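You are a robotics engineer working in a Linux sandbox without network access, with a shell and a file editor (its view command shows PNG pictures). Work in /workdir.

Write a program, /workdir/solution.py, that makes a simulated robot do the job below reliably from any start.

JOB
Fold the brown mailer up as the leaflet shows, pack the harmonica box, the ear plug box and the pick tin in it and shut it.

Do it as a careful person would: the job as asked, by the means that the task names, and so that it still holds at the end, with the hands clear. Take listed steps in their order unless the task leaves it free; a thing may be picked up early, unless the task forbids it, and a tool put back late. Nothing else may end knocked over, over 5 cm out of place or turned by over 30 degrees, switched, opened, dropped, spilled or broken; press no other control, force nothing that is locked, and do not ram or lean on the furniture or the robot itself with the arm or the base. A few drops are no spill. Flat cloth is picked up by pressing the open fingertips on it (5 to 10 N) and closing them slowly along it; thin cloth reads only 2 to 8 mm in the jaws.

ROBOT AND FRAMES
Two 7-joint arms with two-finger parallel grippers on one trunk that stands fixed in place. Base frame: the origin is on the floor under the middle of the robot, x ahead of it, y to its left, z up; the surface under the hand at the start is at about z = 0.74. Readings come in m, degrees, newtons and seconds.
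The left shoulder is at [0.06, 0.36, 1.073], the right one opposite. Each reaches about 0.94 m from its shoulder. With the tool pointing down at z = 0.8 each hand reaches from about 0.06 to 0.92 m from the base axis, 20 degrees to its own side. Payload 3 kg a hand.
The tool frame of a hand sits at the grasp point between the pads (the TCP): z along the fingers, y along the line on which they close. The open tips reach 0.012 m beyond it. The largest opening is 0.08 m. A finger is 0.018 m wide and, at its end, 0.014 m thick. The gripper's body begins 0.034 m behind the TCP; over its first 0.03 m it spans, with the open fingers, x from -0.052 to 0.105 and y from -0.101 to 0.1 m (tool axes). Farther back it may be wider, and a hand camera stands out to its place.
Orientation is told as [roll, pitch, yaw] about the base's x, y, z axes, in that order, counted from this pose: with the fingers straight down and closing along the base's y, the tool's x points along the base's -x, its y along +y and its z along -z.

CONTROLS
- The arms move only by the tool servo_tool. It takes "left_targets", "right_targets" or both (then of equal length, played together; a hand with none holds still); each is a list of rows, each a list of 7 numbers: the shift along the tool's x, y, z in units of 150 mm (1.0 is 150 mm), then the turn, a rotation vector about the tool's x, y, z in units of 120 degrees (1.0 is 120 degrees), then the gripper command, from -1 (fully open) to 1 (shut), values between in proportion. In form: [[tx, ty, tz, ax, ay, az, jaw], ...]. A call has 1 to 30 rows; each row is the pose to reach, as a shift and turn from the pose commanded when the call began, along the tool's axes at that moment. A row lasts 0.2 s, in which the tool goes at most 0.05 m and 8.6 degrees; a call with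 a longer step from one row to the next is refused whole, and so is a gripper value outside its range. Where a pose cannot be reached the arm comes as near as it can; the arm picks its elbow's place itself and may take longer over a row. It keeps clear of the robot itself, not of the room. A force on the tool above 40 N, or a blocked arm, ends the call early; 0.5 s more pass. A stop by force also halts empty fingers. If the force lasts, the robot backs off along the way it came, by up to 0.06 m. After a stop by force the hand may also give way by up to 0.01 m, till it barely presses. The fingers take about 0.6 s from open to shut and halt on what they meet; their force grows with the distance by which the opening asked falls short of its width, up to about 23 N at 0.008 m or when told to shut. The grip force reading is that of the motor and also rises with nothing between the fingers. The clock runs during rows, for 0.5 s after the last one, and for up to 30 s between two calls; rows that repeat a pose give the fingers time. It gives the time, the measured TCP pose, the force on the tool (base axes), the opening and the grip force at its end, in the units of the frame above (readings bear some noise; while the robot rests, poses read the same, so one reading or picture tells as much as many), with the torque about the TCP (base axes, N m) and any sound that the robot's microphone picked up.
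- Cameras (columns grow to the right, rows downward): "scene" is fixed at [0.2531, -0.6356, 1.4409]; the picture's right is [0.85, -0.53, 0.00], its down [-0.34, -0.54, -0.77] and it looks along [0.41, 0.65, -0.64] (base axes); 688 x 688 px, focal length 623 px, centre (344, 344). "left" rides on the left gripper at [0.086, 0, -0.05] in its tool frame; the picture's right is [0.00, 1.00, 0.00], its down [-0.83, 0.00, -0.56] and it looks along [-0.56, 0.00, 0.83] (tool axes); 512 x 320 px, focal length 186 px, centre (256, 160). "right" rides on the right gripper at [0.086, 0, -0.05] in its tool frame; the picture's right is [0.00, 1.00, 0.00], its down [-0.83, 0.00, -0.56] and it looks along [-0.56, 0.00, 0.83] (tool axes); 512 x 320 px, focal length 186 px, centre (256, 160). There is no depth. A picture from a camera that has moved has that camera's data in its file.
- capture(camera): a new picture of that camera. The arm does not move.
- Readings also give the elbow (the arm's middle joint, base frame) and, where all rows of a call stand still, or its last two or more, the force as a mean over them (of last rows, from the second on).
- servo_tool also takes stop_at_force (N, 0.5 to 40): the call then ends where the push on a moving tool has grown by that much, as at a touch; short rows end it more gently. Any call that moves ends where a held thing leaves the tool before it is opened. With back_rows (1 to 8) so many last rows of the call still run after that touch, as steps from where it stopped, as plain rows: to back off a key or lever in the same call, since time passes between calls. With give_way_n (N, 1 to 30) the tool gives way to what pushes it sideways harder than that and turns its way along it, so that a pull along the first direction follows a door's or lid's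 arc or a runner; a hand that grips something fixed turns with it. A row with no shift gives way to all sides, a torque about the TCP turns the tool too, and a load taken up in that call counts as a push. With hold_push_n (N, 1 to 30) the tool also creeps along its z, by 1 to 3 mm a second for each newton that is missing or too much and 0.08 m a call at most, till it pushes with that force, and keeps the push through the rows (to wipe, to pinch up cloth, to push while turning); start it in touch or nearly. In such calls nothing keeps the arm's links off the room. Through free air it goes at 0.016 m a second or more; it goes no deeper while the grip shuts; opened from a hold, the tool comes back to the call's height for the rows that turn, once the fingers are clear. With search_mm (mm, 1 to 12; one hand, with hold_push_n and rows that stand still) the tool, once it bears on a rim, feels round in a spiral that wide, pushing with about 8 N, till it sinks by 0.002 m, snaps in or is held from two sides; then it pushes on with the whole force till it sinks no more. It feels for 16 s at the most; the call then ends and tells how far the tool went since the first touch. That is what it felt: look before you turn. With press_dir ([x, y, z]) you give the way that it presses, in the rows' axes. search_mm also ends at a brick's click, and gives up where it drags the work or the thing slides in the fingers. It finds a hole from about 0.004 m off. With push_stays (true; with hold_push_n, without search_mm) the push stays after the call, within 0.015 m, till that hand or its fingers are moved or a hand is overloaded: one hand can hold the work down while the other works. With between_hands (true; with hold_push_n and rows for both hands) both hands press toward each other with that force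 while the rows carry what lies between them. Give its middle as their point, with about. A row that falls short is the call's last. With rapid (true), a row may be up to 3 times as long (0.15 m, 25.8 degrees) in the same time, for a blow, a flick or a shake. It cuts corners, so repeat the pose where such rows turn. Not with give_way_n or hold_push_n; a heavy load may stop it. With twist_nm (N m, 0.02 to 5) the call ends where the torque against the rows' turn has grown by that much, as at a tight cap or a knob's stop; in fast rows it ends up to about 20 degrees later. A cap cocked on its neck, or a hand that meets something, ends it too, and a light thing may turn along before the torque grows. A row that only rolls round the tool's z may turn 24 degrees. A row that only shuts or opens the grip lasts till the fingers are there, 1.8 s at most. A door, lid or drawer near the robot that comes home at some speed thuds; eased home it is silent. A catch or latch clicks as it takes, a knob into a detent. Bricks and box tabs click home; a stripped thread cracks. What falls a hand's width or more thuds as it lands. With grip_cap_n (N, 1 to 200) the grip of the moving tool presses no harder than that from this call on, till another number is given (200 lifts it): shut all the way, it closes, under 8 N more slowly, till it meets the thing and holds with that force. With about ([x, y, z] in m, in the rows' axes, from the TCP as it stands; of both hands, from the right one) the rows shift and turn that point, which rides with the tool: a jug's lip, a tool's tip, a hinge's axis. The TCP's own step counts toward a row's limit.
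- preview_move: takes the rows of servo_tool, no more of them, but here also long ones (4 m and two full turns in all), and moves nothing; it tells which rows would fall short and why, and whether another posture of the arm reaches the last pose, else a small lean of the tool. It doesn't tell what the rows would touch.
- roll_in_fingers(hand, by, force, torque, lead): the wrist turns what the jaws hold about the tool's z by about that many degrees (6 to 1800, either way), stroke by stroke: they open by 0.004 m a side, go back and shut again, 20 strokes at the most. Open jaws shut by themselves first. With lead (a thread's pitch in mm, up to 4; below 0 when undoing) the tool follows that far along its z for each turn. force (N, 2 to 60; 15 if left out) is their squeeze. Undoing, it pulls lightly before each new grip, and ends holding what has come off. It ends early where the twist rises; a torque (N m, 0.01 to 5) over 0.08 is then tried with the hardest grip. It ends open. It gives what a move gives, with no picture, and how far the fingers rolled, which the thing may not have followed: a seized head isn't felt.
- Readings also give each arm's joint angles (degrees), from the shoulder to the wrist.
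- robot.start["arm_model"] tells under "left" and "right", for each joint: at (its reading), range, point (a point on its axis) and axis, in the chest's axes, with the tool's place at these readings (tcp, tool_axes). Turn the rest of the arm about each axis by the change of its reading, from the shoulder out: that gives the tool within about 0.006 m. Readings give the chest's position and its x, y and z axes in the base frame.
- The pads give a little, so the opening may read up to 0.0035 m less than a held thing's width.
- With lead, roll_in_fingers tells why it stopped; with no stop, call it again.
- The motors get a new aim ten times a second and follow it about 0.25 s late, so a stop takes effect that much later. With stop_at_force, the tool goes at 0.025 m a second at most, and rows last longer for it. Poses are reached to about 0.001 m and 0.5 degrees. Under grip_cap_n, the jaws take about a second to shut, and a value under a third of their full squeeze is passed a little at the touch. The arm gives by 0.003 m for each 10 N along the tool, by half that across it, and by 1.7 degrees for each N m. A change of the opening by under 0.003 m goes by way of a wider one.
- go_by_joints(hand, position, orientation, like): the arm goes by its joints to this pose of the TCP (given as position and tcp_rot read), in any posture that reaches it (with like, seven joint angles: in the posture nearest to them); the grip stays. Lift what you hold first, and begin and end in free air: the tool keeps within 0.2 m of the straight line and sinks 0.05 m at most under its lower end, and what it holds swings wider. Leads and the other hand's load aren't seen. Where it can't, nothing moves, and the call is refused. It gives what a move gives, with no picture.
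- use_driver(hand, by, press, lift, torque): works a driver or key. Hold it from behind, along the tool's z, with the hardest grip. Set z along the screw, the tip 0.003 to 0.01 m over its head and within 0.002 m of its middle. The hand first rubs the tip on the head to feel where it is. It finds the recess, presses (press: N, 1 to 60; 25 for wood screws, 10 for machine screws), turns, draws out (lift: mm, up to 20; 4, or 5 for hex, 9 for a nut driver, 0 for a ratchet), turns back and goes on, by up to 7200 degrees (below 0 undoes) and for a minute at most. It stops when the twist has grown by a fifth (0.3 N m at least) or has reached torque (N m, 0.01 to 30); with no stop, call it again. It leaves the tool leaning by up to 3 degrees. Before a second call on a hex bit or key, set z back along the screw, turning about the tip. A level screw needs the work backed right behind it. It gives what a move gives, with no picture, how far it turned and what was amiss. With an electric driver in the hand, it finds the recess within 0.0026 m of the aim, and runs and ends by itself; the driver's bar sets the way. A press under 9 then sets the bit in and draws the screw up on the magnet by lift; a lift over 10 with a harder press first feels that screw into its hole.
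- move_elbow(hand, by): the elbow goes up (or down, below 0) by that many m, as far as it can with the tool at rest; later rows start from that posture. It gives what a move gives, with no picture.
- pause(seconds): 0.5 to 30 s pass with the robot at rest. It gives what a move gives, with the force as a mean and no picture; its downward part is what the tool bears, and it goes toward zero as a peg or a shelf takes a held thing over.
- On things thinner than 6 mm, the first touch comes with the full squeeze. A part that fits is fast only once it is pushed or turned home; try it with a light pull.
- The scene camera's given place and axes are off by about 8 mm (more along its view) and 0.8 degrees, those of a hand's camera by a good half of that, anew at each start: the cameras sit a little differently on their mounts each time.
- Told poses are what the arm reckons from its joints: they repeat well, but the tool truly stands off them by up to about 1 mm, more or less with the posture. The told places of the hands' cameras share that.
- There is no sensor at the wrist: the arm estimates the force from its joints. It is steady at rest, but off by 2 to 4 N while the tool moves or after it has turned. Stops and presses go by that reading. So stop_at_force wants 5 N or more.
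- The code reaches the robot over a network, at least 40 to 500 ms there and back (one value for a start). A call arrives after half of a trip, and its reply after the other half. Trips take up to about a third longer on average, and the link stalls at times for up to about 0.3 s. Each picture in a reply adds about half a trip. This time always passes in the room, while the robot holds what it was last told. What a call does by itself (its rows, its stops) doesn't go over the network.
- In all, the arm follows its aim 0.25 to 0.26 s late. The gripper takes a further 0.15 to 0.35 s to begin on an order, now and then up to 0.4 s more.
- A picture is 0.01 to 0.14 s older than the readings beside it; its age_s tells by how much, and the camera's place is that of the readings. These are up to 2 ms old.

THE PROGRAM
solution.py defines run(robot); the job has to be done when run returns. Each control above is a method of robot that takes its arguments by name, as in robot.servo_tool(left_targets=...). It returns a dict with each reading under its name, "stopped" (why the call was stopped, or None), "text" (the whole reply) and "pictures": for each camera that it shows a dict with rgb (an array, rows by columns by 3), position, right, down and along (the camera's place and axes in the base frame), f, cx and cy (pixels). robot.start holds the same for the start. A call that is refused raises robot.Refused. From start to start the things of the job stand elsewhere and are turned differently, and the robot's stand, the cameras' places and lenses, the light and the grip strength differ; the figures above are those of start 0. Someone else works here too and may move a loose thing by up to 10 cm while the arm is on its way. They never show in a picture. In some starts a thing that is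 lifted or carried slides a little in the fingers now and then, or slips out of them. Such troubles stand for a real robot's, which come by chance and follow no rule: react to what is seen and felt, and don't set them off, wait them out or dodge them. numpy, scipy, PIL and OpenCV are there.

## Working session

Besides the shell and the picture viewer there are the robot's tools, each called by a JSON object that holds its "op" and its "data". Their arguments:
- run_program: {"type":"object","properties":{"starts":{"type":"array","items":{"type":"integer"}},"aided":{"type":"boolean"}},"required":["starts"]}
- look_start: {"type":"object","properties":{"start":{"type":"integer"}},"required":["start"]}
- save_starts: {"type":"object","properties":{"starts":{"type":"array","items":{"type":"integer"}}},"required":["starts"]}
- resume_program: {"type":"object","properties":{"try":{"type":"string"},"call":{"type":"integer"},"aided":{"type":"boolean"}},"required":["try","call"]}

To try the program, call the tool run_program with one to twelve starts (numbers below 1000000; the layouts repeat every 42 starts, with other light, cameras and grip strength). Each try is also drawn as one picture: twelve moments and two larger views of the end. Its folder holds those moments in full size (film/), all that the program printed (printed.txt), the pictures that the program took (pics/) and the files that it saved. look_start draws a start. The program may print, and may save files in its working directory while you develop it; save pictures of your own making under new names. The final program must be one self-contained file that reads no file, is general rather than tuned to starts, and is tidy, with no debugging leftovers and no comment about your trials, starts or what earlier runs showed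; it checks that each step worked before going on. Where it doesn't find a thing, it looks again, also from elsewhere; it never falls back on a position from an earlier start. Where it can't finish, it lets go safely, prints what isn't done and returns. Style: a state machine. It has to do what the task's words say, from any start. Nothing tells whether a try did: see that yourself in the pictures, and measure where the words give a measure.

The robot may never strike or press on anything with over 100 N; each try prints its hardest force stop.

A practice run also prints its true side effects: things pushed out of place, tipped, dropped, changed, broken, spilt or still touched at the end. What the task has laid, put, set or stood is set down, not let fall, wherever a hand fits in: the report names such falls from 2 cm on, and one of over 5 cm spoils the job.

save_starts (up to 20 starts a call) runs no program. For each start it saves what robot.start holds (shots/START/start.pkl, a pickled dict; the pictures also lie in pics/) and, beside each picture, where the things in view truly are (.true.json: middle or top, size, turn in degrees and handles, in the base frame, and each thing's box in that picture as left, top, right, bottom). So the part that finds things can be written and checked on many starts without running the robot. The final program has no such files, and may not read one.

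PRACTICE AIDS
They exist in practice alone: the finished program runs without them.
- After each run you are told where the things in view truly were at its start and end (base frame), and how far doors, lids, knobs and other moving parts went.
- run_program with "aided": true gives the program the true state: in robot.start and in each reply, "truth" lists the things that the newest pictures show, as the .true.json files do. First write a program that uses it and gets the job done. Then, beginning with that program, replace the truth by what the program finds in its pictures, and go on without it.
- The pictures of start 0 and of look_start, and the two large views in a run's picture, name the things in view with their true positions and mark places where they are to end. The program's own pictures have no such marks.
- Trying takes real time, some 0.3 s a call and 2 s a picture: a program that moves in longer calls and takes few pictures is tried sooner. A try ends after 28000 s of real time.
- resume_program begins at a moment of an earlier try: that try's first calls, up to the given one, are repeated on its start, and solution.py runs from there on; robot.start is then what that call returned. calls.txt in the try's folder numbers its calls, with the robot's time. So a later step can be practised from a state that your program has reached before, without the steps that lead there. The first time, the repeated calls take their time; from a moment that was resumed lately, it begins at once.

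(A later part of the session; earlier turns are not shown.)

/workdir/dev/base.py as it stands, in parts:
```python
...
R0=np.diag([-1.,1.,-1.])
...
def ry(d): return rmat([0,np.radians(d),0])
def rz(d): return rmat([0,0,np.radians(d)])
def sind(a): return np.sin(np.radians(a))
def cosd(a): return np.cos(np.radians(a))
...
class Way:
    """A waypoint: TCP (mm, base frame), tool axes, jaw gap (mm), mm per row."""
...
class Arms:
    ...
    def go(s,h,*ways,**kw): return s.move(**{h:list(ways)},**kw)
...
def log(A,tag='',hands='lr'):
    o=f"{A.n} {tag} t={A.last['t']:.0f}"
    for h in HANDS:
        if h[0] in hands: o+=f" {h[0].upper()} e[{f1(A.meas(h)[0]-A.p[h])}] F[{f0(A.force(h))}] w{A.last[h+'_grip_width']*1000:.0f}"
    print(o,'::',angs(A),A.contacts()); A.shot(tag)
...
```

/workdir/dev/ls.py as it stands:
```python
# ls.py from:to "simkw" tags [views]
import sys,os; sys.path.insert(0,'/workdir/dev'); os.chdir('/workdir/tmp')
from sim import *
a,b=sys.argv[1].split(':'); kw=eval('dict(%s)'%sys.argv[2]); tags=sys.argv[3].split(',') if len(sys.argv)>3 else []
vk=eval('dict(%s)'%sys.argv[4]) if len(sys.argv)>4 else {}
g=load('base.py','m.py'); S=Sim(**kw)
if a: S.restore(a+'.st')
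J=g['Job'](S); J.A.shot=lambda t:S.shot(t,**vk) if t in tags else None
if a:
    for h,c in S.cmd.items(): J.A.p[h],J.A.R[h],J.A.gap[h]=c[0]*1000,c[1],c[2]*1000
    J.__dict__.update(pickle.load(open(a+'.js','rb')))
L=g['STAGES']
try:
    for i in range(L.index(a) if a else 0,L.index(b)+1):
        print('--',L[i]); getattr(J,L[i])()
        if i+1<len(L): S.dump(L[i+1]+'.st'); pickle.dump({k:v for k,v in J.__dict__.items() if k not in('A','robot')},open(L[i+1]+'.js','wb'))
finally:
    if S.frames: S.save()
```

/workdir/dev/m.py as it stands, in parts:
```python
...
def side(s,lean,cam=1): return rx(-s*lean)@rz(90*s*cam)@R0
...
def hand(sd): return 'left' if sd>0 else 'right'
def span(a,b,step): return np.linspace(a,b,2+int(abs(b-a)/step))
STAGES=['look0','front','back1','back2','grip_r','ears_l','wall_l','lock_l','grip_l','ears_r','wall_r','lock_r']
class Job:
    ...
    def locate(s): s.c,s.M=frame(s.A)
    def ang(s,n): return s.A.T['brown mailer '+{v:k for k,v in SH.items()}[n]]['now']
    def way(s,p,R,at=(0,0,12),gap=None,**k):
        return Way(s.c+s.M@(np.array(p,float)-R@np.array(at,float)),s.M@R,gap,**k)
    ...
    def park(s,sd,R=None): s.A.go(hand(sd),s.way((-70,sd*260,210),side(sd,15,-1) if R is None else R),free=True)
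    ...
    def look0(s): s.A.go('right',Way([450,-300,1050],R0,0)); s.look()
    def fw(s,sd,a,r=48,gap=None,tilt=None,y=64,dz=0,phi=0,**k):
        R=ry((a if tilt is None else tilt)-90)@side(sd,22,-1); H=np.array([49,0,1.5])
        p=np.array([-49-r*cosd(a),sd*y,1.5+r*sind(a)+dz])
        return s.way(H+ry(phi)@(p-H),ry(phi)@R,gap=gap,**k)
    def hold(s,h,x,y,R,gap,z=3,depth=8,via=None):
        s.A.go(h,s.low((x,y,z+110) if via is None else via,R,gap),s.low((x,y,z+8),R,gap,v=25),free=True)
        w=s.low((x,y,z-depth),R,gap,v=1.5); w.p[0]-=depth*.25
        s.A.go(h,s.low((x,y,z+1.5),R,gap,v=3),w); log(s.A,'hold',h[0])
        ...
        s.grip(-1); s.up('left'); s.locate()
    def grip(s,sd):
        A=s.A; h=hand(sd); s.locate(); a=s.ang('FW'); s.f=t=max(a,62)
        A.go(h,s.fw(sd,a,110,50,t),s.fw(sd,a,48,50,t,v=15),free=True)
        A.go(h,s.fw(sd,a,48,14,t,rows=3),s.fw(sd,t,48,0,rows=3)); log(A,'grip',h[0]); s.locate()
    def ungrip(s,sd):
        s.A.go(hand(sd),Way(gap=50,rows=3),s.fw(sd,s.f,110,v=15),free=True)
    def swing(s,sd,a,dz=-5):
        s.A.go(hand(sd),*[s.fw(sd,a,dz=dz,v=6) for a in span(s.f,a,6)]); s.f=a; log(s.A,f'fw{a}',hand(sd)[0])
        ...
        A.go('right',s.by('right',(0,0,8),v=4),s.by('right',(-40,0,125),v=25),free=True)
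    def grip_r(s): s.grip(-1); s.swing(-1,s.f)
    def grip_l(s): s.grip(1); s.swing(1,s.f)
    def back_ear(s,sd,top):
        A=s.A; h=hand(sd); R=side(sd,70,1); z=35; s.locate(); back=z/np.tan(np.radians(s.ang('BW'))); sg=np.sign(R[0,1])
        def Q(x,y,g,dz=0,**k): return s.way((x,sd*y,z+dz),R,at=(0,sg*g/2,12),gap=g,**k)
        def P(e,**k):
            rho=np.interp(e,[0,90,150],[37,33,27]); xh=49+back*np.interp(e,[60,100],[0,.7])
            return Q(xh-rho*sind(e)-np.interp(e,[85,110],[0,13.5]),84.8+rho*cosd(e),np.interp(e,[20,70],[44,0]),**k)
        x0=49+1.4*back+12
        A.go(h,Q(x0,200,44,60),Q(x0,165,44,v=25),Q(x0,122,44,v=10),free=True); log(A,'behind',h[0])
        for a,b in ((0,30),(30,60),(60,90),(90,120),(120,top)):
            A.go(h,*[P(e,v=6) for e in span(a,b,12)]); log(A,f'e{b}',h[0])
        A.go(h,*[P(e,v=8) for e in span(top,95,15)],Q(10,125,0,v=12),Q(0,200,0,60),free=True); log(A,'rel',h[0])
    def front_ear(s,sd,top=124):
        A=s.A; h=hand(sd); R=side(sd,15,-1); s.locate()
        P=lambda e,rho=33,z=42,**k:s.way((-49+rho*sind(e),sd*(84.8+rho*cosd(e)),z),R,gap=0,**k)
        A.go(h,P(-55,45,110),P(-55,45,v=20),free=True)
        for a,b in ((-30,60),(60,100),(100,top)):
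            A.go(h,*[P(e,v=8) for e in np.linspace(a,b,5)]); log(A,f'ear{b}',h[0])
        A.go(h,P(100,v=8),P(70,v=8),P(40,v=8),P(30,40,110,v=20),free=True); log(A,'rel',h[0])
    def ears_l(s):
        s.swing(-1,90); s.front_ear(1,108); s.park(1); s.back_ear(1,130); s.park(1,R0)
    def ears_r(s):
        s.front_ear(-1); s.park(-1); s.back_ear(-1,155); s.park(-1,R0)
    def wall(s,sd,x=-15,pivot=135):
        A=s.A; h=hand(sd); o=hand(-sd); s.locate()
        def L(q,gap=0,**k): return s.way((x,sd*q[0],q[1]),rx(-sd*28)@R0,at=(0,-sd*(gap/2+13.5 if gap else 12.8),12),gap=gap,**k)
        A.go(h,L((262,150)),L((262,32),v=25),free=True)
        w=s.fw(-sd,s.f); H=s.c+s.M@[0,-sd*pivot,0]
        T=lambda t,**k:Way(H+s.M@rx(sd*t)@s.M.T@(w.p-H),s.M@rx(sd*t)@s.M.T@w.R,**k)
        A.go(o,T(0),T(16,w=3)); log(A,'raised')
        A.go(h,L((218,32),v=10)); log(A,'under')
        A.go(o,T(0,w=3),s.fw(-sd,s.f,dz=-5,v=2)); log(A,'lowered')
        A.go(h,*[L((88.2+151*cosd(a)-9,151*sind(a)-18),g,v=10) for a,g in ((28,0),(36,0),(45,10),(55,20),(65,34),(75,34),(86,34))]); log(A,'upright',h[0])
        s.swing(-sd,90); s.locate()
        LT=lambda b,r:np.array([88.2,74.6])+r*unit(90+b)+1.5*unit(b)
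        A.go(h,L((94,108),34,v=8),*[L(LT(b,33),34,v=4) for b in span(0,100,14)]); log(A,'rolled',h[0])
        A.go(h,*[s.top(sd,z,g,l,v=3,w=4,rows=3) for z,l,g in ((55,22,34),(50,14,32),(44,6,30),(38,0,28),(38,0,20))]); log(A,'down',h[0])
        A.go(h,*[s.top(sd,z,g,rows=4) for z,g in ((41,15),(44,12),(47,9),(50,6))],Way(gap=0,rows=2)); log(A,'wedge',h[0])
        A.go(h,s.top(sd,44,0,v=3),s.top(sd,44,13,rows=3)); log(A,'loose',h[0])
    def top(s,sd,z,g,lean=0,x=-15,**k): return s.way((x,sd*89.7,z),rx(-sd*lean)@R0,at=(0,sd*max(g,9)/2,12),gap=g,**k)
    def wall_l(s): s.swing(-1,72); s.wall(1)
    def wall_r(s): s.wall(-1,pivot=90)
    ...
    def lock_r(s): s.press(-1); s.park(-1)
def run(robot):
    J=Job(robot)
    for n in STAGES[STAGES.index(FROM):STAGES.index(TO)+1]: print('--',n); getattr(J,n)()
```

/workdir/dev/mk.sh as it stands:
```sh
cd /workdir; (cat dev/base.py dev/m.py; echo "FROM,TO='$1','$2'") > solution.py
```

```bash
cd /workdir
python3 - <<'EOF'
s=open('dev/m.py').read()
s=s.replace("STAGES=['look0','front','back1','back2','grip_r','ears_l','wall_l','lock_l','grip_l','ears_r','wall_r','lock_r']","STAGES=['look0','front','place','back1','back2','ears_r','wall_r','lock_r','lid_back','ears_l','wall_l']")
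a=s.index("    def fw(s"); b=s.index("    def hold(")
s=s[:a]+'''    def fw(s,sd,a,r=0,gap=None,tilt=None,dz=0,phi=0,**k):
        y,lean,r0=s.gs; R=ry((a if tilt is None else tilt)-90)@side(sd,lean,-1); H=np.array([49,0,1.5]); r+=r0
        p=np.array([-49-r*cosd(a),sd*y,1.5+r*sind(a)+dz])
        return s.way(H+ry(phi)@(p-H),ry(phi)@R,gap=gap,**k)
    def carry(s,sd,*goals):
        W=[]; a=np.degrees(np.arctan2(s.M[1,0],s.M[0,0])); q=np.array([*s.c[:2],a])
        for g in goals:
            for u in np.linspace(0,1,2+int(max(np.linalg.norm((g-q)[:2])/12,abs(g[2]-q[2])/3)))[1:]:
                v=q+(g-q)*u; s.c=np.array([*v[:2],s.c[2]]); s.M=rz(v[2]); W.append(s.fw(sd,s.f,dz=1))
            q=np.array(g,float)
        s.A.go(hand(sd),*W,s.fw(sd,s.f)); log(s.A,'carried',hand(sd)[0]); s.locate()
    def place(s):
        s.A.go('left',s.way((0,300,200),rz(-120)@R0),free=True)
        s.off=np.array(s.A.T.get('folded blue baby shirt',{'centre':[.545,-.295]})['centre'][:2])*1000-[545,-295]
        s.carry(-1,np.array([*(s.off+[480,250]),0]))
'''+s[b:]
s=s.replace("""    def grip(s,sd):
        A=s.A;""","""    def grip(s,sd,gs=(64,22,48)):
        s.gs=gs; A=s.A;""").replace("s.fw(sd,a,110,50,t),s.fw(sd,a,48,50,t,v=15)","s.fw(sd,a,60,50,t),s.fw(sd,a,0,50,t,v=15)").replace("s.fw(sd,a,48,14,t,rows=3),s.fw(sd,t,48,0,rows=3)","s.fw(sd,a,0,14,t,rows=3),s.fw(sd,t,0,0,rows=3)").replace("s.fw(sd,s.f,110,v=15)","s.fw(sd,s.f,60,v=15)")
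s=s.replace("""    def grip_r(s): s.grip(-1); s.swing(-1,s.f)
    def grip_l(s): s.grip(1); s.swing(1,s.f)
""","")
a=s.index("    def ears_l(s)"); b=s.index("    def wall(s")
s=s[:a]+'''    def ears_r(s):
        s.park(1); s.grip(1); s.swing(1,90); s.front_ear(-1,108); s.back_ear(-1,130); s.park(-1,R0)
    def ears_l(s):
        s.front_ear(1,124,28); s.back_ear(1,155); s.park(1,R0)
'''+s[b:]
s=s.replace("def front_ear(s,sd,top=124):","def front_ear(s,sd,top=124,lean=20):").replace("R=side(sd,15,-1); s.locate()","R=side(sd,lean,-1); s.locate()")
s=s.replace("A.go(h,Q(x0,200,44,60),Q(x0,165,44,v=25)","A.go(h,s.way((-40,sd*200,170),side(sd,15,-1)),s.way((-30,sd*200,170),side(sd,15,1)),Q(30,180,44,60),Q(x0,150,44,v=25)")
s=s.replace("x=-15,pivot=135","x=0,pivot=135").replace("def top(s,sd,z,g,lean=0,x=-15,**k): return s.way((x,","def top(s,sd,z,g,lean=0,**k): return s.way((s.tx,").replace("A=s.A; h=hand(sd); o=hand(-sd); s.locate()","A=s.A; h=hand(sd); o=hand(-sd); s.locate(); s.tx=x")
a=s.index("    def wall_l(s)"); b=s.index("def run(robot)")
s=s[:a]+'''    def wall_r(s): s.swing(1,72); s.wall(-1)
    def press(s,sd):
        A=s.A; h=hand(sd)
        A.go(h,s.top(sd,31,0,v=4,rows=3),grip_cap_n=200); log(A,'pinch',h[0])
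        for z in (26,23,21,19.5):
            rep=A.go(h,s.top(sd,z,0,v=1.5)); log(A,f'z{z}',h[0])
            if 'click' in rep['text']: break
        A.go(h,s.top(sd,29,0,v=3)); log(A,'locked',h[0])
    def untop(s,sd): s.A.go(hand(sd),Way(gap=30,rows=3),s.top(sd,110,30,v=20),free=True)
    def lock_r(s):
        A=s.A; h='left'; s.tx=-12; A.go('right',s.top(-1,44,15,v=6),s.top(-1,35,13,v=3),s.top(-1,27,13,v=1.5)); log(A,'palm'); s.ungrip(1); log(A,'fwfree'); s.locate(); b=s.ang('BW'); R=side(1,55,1)
        P=lambda b,y=102,n=15,r=115,**k:s.way((49+r*cosd(b)+n*sind(b),y,1.5+r*sind(b)-n*cosd(b)),R,gap=0,**k)
        s.park(1); A.go(h,s.way((-30,240,180),side(1,15,1)),P(b,175,35),P(b,n=35,v=15),free=True)
        for b0,b1 in ((b,80),(80,90),(90,96)): A.go(h,*[P(b,v=10) for b in span(b0,b1,8)]); log(A,f'pushed{b1}')
        A.go('right',Way(gap=0,rows=2),grip_cap_n=7); log(A,'clamp')
        A.go(h,P(80,v=15),P(80,190),free=True); log(A,'rel'); s.locate()
        R=side(1,40,1); P=lambda x,y=45,z=60,**k:s.way((x-13,y,z),R,gap=0,**k)
        A.go(h,P(-85,190,120),P(-85,z=110),P(-80,v=15),free=True)
        for x in (-56,-52,-49): A.go(h,P(x,v=4)); log(A,f'x{x}')
        s.press(-1)
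        A.go(h,P(-70,v=10),P(-70,100,130),free=True); log(A,'rel')
    def lid_back(s):
        A=s.A; h='left'; s.locate(); R=side(1,60,1)
        P=lambda b,y=52,n=22,r=120,**k:s.way((49+r*sind(b)-n*cosd(b),y,74.6+r*cosd(b)+n*.4*sind(b)),R,gap=0,**k)
        A.go(h,P(-25,140),P(-10,v=20),free=True)
        for b0,b1 in ((0,30),(30,60),(60,100)): A.go(h,*[P(b,v=20) for b in span(b0,b1,10)]); log(A,f'b{b1}','l')
        A.go(h,*[P(b,v=30) for b in span(100,25,12)],P(25,190),free=True); log(A,'rel','l')
        A.go(h,s.way((-30,240,180),side(1,15,1))); s.park(1)
    def wall_l(s):
        s.untop(-1); s.park(-1); s.grip(-1,(47,33,52)); s.swing(-1,90); s.wall(1,pivot=90)
        s.A.go('left',s.top(1,35,13,v=3)); s.press(1)
'''+s[b:]
open('dev/m.py','w').write(s)
EOF
cat > dev/f.sh <<'EOF'
sed 's/ F\[[^]]*\]//g; s/ e\[[^]]*\]//g; s/ t=[0-9]*//; s/ [LR] w[-0-9]*//g' | cut -c1-${2:-190} | grep -E "${1:-.}"
EOF
python3 dev/ls.py :lock_r "start=29" | sh dev/f.sh "^--|NEAR|UNRE|NOTE|RESY|BLOC|body|cam|blk|l7|leaf|shirt|push|x-|clamp"; sh dev/mk.sh look0 wall_l
```

```text
-- look0
-- front
8 lift :: FW=35 | 538 136 741 y3 t0 base~l.tipm:8 NEAR-wrist/pilot:-17
10 lift2 :: FW=41 | 539 136 741 y4 t0 base~l.tipm:8 NEAR-wrist/pilot:-16 ear~r.cam:12
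11 over :: FW=136 | 538 136 741 y4 t0 base~l.tipm:8 FW~r.rootm:3 LFE~base:2 RFE~base:2 NEAR-body/body:-20
12 rel :: FW=72 | 538 136 741 y4 t0 LFE~base:2 RFE~base:2 base~l.tipm:8 FW~r.tipm:2 NEAR-body/body:-20
-- place
17 carried :: FW=72 | 480 250 742 y-0 t0 base~l.tipm:7 NEAR-body/body:-12
-- back1
-- back2
33 rel :: FW=71 BW=63 RI=2 | 474 253 741 y2 t0 TF~l.tipp:1 TF~l.rootp:1 TF~l.body:1
-- ears_r
46 e30 :: FW=90 BW=88 RFE=73 RBE=35 | 474 252 741 y2 t0 RBE~r.tipp:2 LW~l.body:1 LID~l.body:0
47 e60 :: FW=90 BW=85 RFE=73 RBE=67 | 474 253 741 y2 t0 RBE~r.tipp:2 LW~l.body:1 LID~l.body:0
-- wall_r
61 down :: FW=90 BW=59 RFE=90 RBE=90 RO=90 RT=107 RI=55 | 474 252 741 y2 t0 RFE~RO:4 RFE~RT:8 RI~r.tipp:3 NEAR-wrist/l7:-13
62 wedge :: FW=91 BW=60 RFE=89 RBE=89 LO=3 RO=89 RT=95 RI=86 | 474 249 747 y2 t3 RFE~RO:2 RFE~RT:4 RI~base:8 RFE~RI:9 RBE~RI:5 LBE~LO:6 NEAR-wrist/l7:-16
63 loose :: FW=90 BW=60 RFE=89 RBE=89 RO=90 RT=94 RI=85 | 474 250 743 y2 t1 RI~base:7 RFE~RI:9 LBE~LO:3 RBE~RI:5 NEAR-wrist/l7:-19
-- lock_r
64 palm :: FW=90 BW=62 RFE=89 RBE=89 RO=90 RT=96 RI=78 | 473 251 741 y2 t0 RI~base:3 RO~r.tipm:5 RI~r.tipp:4 RT~r.body:5 NEAR-wrist/l7:-14
65 fwfree :: FW=86 BW=62 RFE=89 RBE=89 RO=90 RT=96 RI=80 | 473 251 741 y2 t0 RI~base:2 RO~r.tipm:3 RT~r.body:6 RI~r.tipp:2 NEAR-wrist/l7:-14
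RESYNC left 0.8 3.9 1.5 2 6 4 RO~r.tipm:3 RT~r.body:8 RI~r.tipp:2 LW~l.rootp:2 LW~l.body:8
69 pushed80 :: FW=86 BW=73 LID=4 RFE=90 RBE=90 RO=90 RT=94 RI=81 LW=29 | 473 251 743 y2 t1 RI~base:2 LW~l.body:7 RO~r.tipm:3 RT~r.body:8 RI~r.tipp:2 LW~l.rootp:5 LW~l.tipp:0
70 pushed90 :: FW=85 BW=74 LID=10 RFE=89 RBE=89 RO=90 RT=93 RI=84 LW=37 | 468 253 745 y5 t2 LW~l.tipp:3 LW~l.rootp:1 RBE~RT:5 RO~r.tipm:3 RT~r.body:7 RI~r.tipp:2
71 pushed96 :: FW=85 BW=75 LID=10 RFE=89 RBE=89 RO=89 RT=93 RI=85 LW=53 | 464 254 745 y8 t3 LW~l.tipp:3 RBE~RT:6 RO~r.tipm:3 RT~r.body:10 RI~r.tipp:1
72 clamp :: FW=85 BW=75 LID=10 RFE=89 RBE=89 RO=89 RT=93 RI=87 LW=53 | 464 254 746 y8 t3 RFE~RI:2 LW~l.tipp:3 RBE~RT:7 RT~r.body:11 RI~r.tipp:4
RESYNC left -1.4 -4.3 -1.5 0 0 0 RFE~RI:2 LW~l.tipp:4 RBE~RT:7 RBE~RI:2 RT~r.body:12 RI~r.tipp:6 LW~l.body:2
75 x-56 :: FW=85 BW=73 RFE=89 RBE=89 RO=89 RT=92 RI=89 LW=23 | 472 254 742 y2 t0 RFE~RI:3 RBE~RI:3 RT~r.body:16 RI~r.tipp:6 FW~l.rootm:1
76 x-52 :: FW=87 BW=72 RFE=89 RBE=89 RO=89 RT=92 RI=89 LW=23 | 472 254 742 y2 t0 FW~l.rootm:2 RFE~RI:3 RBE~RI:2 RT~r.body:15 RI~r.tipp:5
77 x-49 :: FW=89 BW=72 RFE=89 RBE=89 RO=89 RT=91 RI=89 LW=23 | 472 254 741 y2 t0 FW~l.rootm:2 RFE~RI:3 RBE~RI:2 RT~r.body:13 RI~r.tipp:5 NEAR-cam/body:-20
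78 pinch :: FW=91 BW=72 RFE=89 RBE=89 RO=89 RT=91 RI=90 LW=23 | 470 254 742 y3 t0 FW~l.rootm:3 RFE~RI:6 RBE~RI:9 RT~r.body:17 NEAR-cam/body:-16
79 z26 :: FW=91 BW=72 RFE=89 RBE=89 RO=90 RT=91 RI=90 LW=23 | 470 255 741 y3 t0 FW~l.rootm:3 RFE~RI:5 RBE~RI:4 RT~r.body:17 NEAR-cam/body:-17
80 z23 :: FW=91 BW=72 RFE=89 RBE=89 RO=90 RT=91 RI=90 LW=23 | 470 255 741 y3 t0 FW~RT:2 FW~l.rootm:3 RFE~RI:4 RBE~RI:4 RT~r.body:19 NEAR-cam/body:-20
81 z21 :: FW=91 BW=72 RFE=89 RBE=89 RO=90 RT=91 RI=90 LW=23 | 470 255 741 y3 t0 FW~RT:2 FW~l.rootm:3 RFE~RI:4 RBE~RI:4 RT~r.body:21 NEAR-cam/body:-22
NOTE 82 ['heard: click']
82 z19.5 :: FW=91 BW=73 RFE=89 RBE=89 RO=90 RT=91 RI=89 LW=23 | 470 255 741 y3 t0 FW~RT:2 FW~l.rootm:3 RFE~RI:4 RBE~RI:5 RT~r.body:24
83 locked :: FW=91 BW=72 RFE=89 RBE=89 RO=90 RT=91 RI=90 LW=23 | 470 255 742 y3 t0 FW~RT:2 FW~l.rootm:3 RFE~RI:4 RBE~RI:4 RT~r.body:26 NEAR-cam/body:-17
84 rel :: FW=91 BW=72 RFE=89 RBE=89 RO=89 RT=91 RI=90 LW=23 | 467 255 741 y5 t0 FW~l.rootm:3 RFE~RI:5 RBE~RI:4 RT~r.body:20 NEAR-cam/body:-21
```

```bash
cd /workdir; ls dev; wc -l dev/*.py
```

```text
base.py
e1.py
e10.py
e11.py
e12.py
e13.py
e14.py
e15.py
e16.py
e17.py
e18.py
e19.py
e2.py
e20.py
e21.py
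e22.py
e3.py
e4.py
e5.py
e6.py
e7.py
e8.py
e9.py
f.sh
j.py
k.py
last.sh
lay.py
ls.py
m.py
mk.sh
pics.py
sim.py
tools.py
  119 dev/base.py
   24 dev/e1.py
   44 dev/e10.py
   22 dev/e11.py
   27 dev/e12.py
   17 dev/e13.py
   28 dev/e14.py
   10 dev/e15.py
   10 dev/e16.py
   12 dev/e17.py
   21 dev/e18.py
   20 dev/e19.py
   35 dev/e2.py
    7 dev/e20.py
    9 dev/e21.py
   14 dev/e22.py
   20 dev/e3.py
   71 dev/e4.py
   34 dev/e5.py
   12 dev/e6.py
   48 dev/e7.py
   14 dev/e8.py
   71 dev/e9.py
   81 dev/j.py
   61 dev/k.py
   17 dev/lay.py
   18 dev/ls.py
  170 dev/m.py
    8 dev/pics.py
  232 dev/sim.py
   35 dev/tools.py
 1311 total
```

```bash
cd /workdir; cat dev/base.py; cat dev/mk.sh dev/last.sh dev/f.sh
```

```text
import numpy as np, pickle, re
from scipy.spatial.transform import Rotation as Rot
np.set_printoptions(precision=4,suppress=True,linewidth=200)
R0=np.diag([-1.,1.,-1.])
HANDS=('left','right')
def rot_of(rpy): return Rot.from_euler('xyz',rpy,degrees=True).as_matrix()@R0
def rpy_of(R): return Rot.from_matrix(R@R0.T).as_euler('xyz',degrees=True)
def rvec(R): return Rot.from_matrix(R).as_rotvec()
def rmat(v): return Rot.from_rotvec(v).as_matrix()
def rx(d): return rmat([np.radians(d),0,0])
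def ry(d): return rmat([0,np.radians(d),0])
def rz(d): return rmat([0,0,np.radians(d)])
def sind(a): return np.sin(np.radians(a))
def cosd(a): return np.cos(np.radians(a))
MID_YAW={'left':-65.,'right':80.}
def split(h,R):
    z=-R[:,2]; a=np.cross([0,0,1],z); n=np.linalg.norm(a); tilt=a/n*np.arctan2(n,z[2]) if n>1e-9 else a
    Z=rmat(-tilt)@R@R0; yaw=np.degrees(np.arctan2(Z[1,0],Z[0,0]))
    return np.array([*np.degrees(tilt[:2]),(yaw-MID_YAW[h]+180)%360-180+MID_YAW[h]])
def join(o): return rmat(np.radians([o[0],o[1],0]))@rz(o[2])@R0
def turn(h,Ra,Rb):
    oa,ob=split(h,Ra),split(h,Rb); Rs=[join(oa+(ob-oa)*u) for u in np.linspace(0,1,5)]
    return 4*max(np.degrees(np.linalg.norm(rvec(a.T@b))) for a,b in zip(Rs,Rs[1:]))
class Way:
    """A waypoint: TCP (mm, base frame), tool axes, jaw gap (mm), mm per row."""
    def __init__(s,p=None,R=None,gap=None,v=40.,w=8.,rows=1):
        s.p=None if p is None else np.array(p,float); s.R=R; s.gap=gap; s.v=v; s.w=w; s.rows=rows
class Arms:
    def __init__(s,robot):
        s.r=robot; s.last=dict(robot.start); s.p={}; s.R={}; s.gap={}; s.cov={}; s.T={}; s.n=0; s.con={}; s.shot=lambda tag:None
        for h in HANDS:
            s.sync(h); s.gap[h]=float(np.clip(s.last[h+'_grip_width']*1000,0,80))
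        s.note(robot.start)
    def note(s,rep):
        s.last.update(rep)
        for x in rep.get('contacts','').replace(' box','').replace(' plug','').replace(' tin','').split():
            k,f=x.split(':'); s.con[k]=max(s.con.get(k,-99),float(f))
        for t in (rep.get('truth') or []): s.T[t['name']]=t
    def contacts(s): o=' '.join(f'{k}:{f:.0f}' for k,f in s.con.items()); s.con={}; return o
    def meas(s,h): return np.array(s.last[h+'_position'])*1000,rot_of(s.last[h+'_tcp_rot'])
    def force(s,h): return np.array(s.last[h+'_wrist_force'])
    NOISE=np.diag([.55**2]*3+[np.radians(.15)**2]*3)
    def sync(s,h): s.p[h],s.R[h]=s.meas(h); s.cov[h]=2*s.NOISE
    def track(s,h,p,R,free):
        F=np.eye(6); F[:3,3:]=np.cross(np.eye(3),s.p[h]-p)
        s.cov[h]=F@s.cov[h]@F.T+s.NOISE*0.003; s.p[h],s.R[h]=p,R
        pm,Rm=s.meas(h); e=np.r_[pm-p,rvec(Rm@R.T)]
        if free and np.linalg.norm(e[:3])>2.5: print('RESYNC',h,f1(e[:3]),f0(s.force(h)),s.contacts()); s.sync(h)
        elif free:
            K=s.cov[h]@np.linalg.inv(s.cov[h]+s.NOISE); d=K@e
            s.p[h]=p+d[:3]; s.R[h]=rmat(d[3:])@R; s.cov[h]=(np.eye(6)-K)@s.cov[h]
    def rows(s,P):
        rows={h:[] for h in P}; cur={h:(s.p[h],s.R[h],s.gap[h]) for h in P}
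        for i in range(max(len(x) for x in P.values())):
            nxt={}; k=1
            for h,x in P.items():
                w=x[i] if i<len(x) and x[i] is not None else Way()
                nxt[h]=tuple(c if n is None else n for c,n in zip(cur[h],(w.p,w.R,w.gap)))
                k=max(k,w.rows,int(np.ceil(max(np.linalg.norm(nxt[h][0]-cur[h][0])/w.v,turn(h,cur[h][1],nxt[h][1])/w.w)-1e-6)))
            for h in P:
                (p0,Ra,g0),(p1,Rb,g1)=cur[h],nxt[h]; oa,ob=split(h,Ra),split(h,Rb)
                rows[h]+=[(p0+(p1-p0)*j/k,join(oa+(ob-oa)*j/k),g1) for j in range(1,k+1)]
            cur=nxt
        return rows
    def move(s,left=None,right=None,free=False,jolts=3,**kw):
        P={h:x for h,x in zip(HANDS,(left,right)) if x}
        rows=s.rows(P)
        while any(rows.values()):
            args={h+'_targets':[[*map(float,s.R[h].T@(p-s.p[h])/150),*map(float,np.degrees(rvec(s.R[h].T@R))/120),float(1-g/40)] for p,R,g in x[:30]] for h,x in rows.items()}
            rep=s.r.servo_tool(**args,**kw); s.note(rep); s.n+=1
            extra=[l for l in rep['text'].split('\n') if not l.startswith(('t:','left_','right_','chest','left joints','right joints','stops so far'))]
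            if extra: print('NOTE',s.n,[e.replace('out of reach, approached as far as the arm can','OOR').replace('the force on the tool passed its limit at','').split('(the read')[0][:110] for e in extra])
            if 'out of reach' in rep['text']:
                if max(map(float,re.findall(r'short by ([\d.]+) m',rep['text'])))>.004: raise SystemExit
            if not rep['stopped']:
                for h,x in rows.items():
                    p,R,s.gap[h]=x[:30][-1]; s.track(h,p,R,free)
                rows={h:x[30:] for h,x in rows.items()}; continue
            jolts-=1
            if jolts<0: print('BLOCKED',s.contacts()); s.shot('X'); raise SystemExit
            k=max(0,int(re.search(r'row (\d+)',rep['stopped'])[1])-2)
            rest={h:rows[h][k:] if h in rows else [(s.p[h],s.R[h],s.gap[h])] for h in HANDS}
            for h in (HANDS if 'force' in rep['stopped'] else rows): s.sync(h)
            act=[h for h in HANDS if h in rows or np.linalg.norm(rest[h][0][0]-s.p[h])>1.5]
            back=s.rows({h:[Way(*rest[h][0],v=1.2,w=1)] for h in act}); n=max(map(len,rest.values()))
            rows={h:back[h]+(rest[h]+rest[h][-1:]*n)[1:n] for h in act}
        return rep
    def go(s,h,*ways,**kw): return s.move(**{h:list(ways)},**kw)
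    def snap(s,cam,name=None):
        rep=s.r.capture(camera=cam); s.note(rep); s.n+=1
        return rep['pictures'][cam]
    def pause(s,t): s.note(s.r.pause(seconds=t)); s.n+=1
SH={'front wall':'FW','back wall':'BW','lid':'LID','tuck flap':'TF','left front ear':'LFE','left back ear':'LBE','right front ear':'RFE','right back ear':'RBE','left outer wall':'LO','left wall top':'LT','left inner wall':'LI','right outer wall':'RO','right wall top':'RT','right inner wall':'RI','left lid wing':'LW','right lid wing':'RW'}
def angs(A,allz=False):
    T={t['name']:t for t in A.last.get('truth',[])}
    o=' '.join(f"{v}={T['brown mailer '+k]['now']:.0f}" for k,v in SH.items() if 'brown mailer '+k in T and (allz or abs(T['brown mailer '+k]['now'])>1.5))
    m=T.get('brown mailer')
    return o+(f" | {m['centre'][0]*1000:.0f} {m['centre'][1]*1000:.0f} {m['centre'][2]*1000:.0f} y{m['yaw']+90:.0f} t{m['tilt']}" if m else '')
def frame(A):
    c=np.array(A.T['brown mailer']['centre'])*1000; c[2]=740
    return c,rz(A.T['brown mailer']['yaw']+90)
def f1(v): return ' '.join(f'{x:.1f}' for x in v)
def f0(v): return ' '.join(f'{x:.0f}' for x in v)
def log(A,tag='',hands='lr'):
    o=f"{A.n} {tag} t={A.last['t']:.0f}"
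    for h in HANDS:
        if h[0] in hands: o+=f" {h[0].upper()} e[{f1(A.meas(h)[0]-A.p[h])}] F[{f0(A.force(h))}] w{A.last[h+'_grip_width']*1000:.0f}"
    print(o,'::',angs(A),A.contacts()); A.shot(tag)
import builtins
_lf=open('log.txt','w')
def print(*a,**k): builtins.print(*a,**k,file=_lf,flush=True)
class Rec:
    def __init__(s,r): s._r=r; s.start=r.start; s.Refused=r.Refused; s._f=open('rec.pkl','wb'); s._w('start',{},r.start)
    def _w(s,n,k,rep): pickle.dump((n,k,{a:b for a,b in rep.items() if a!='pictures'}),s._f); s._f.flush()
    def __getattr__(s,n):
        def f(**k):
            rep=getattr(s._r,n)(**k); s._w(n,k,rep); return rep
        return f
def campose(p,R): return np.array(p)-R@np.array([86,0,-50.])
cd /workdir; (cat dev/base.py dev/m.py; echo "FROM,TO='$1','$2'") > solution.py
cd /workdir; for d in $(ls -dv runs/* | tail -${2:-1}); do echo == $d; cat $d/log.txt | sed 's/ F\[[^]]*\]//g; s/ t=[0-9]*//' | cut -c1-${3:-170} | tail -n ${1:-60}; done
sed 's/ F\[[^]]*\]//g; s/ e\[[^]]*\]//g; s/ t=[0-9]*//; s/ [LR] w[-0-9]*//g' | cut -c1-${2:-190} | grep -E "${1:-.}"
```

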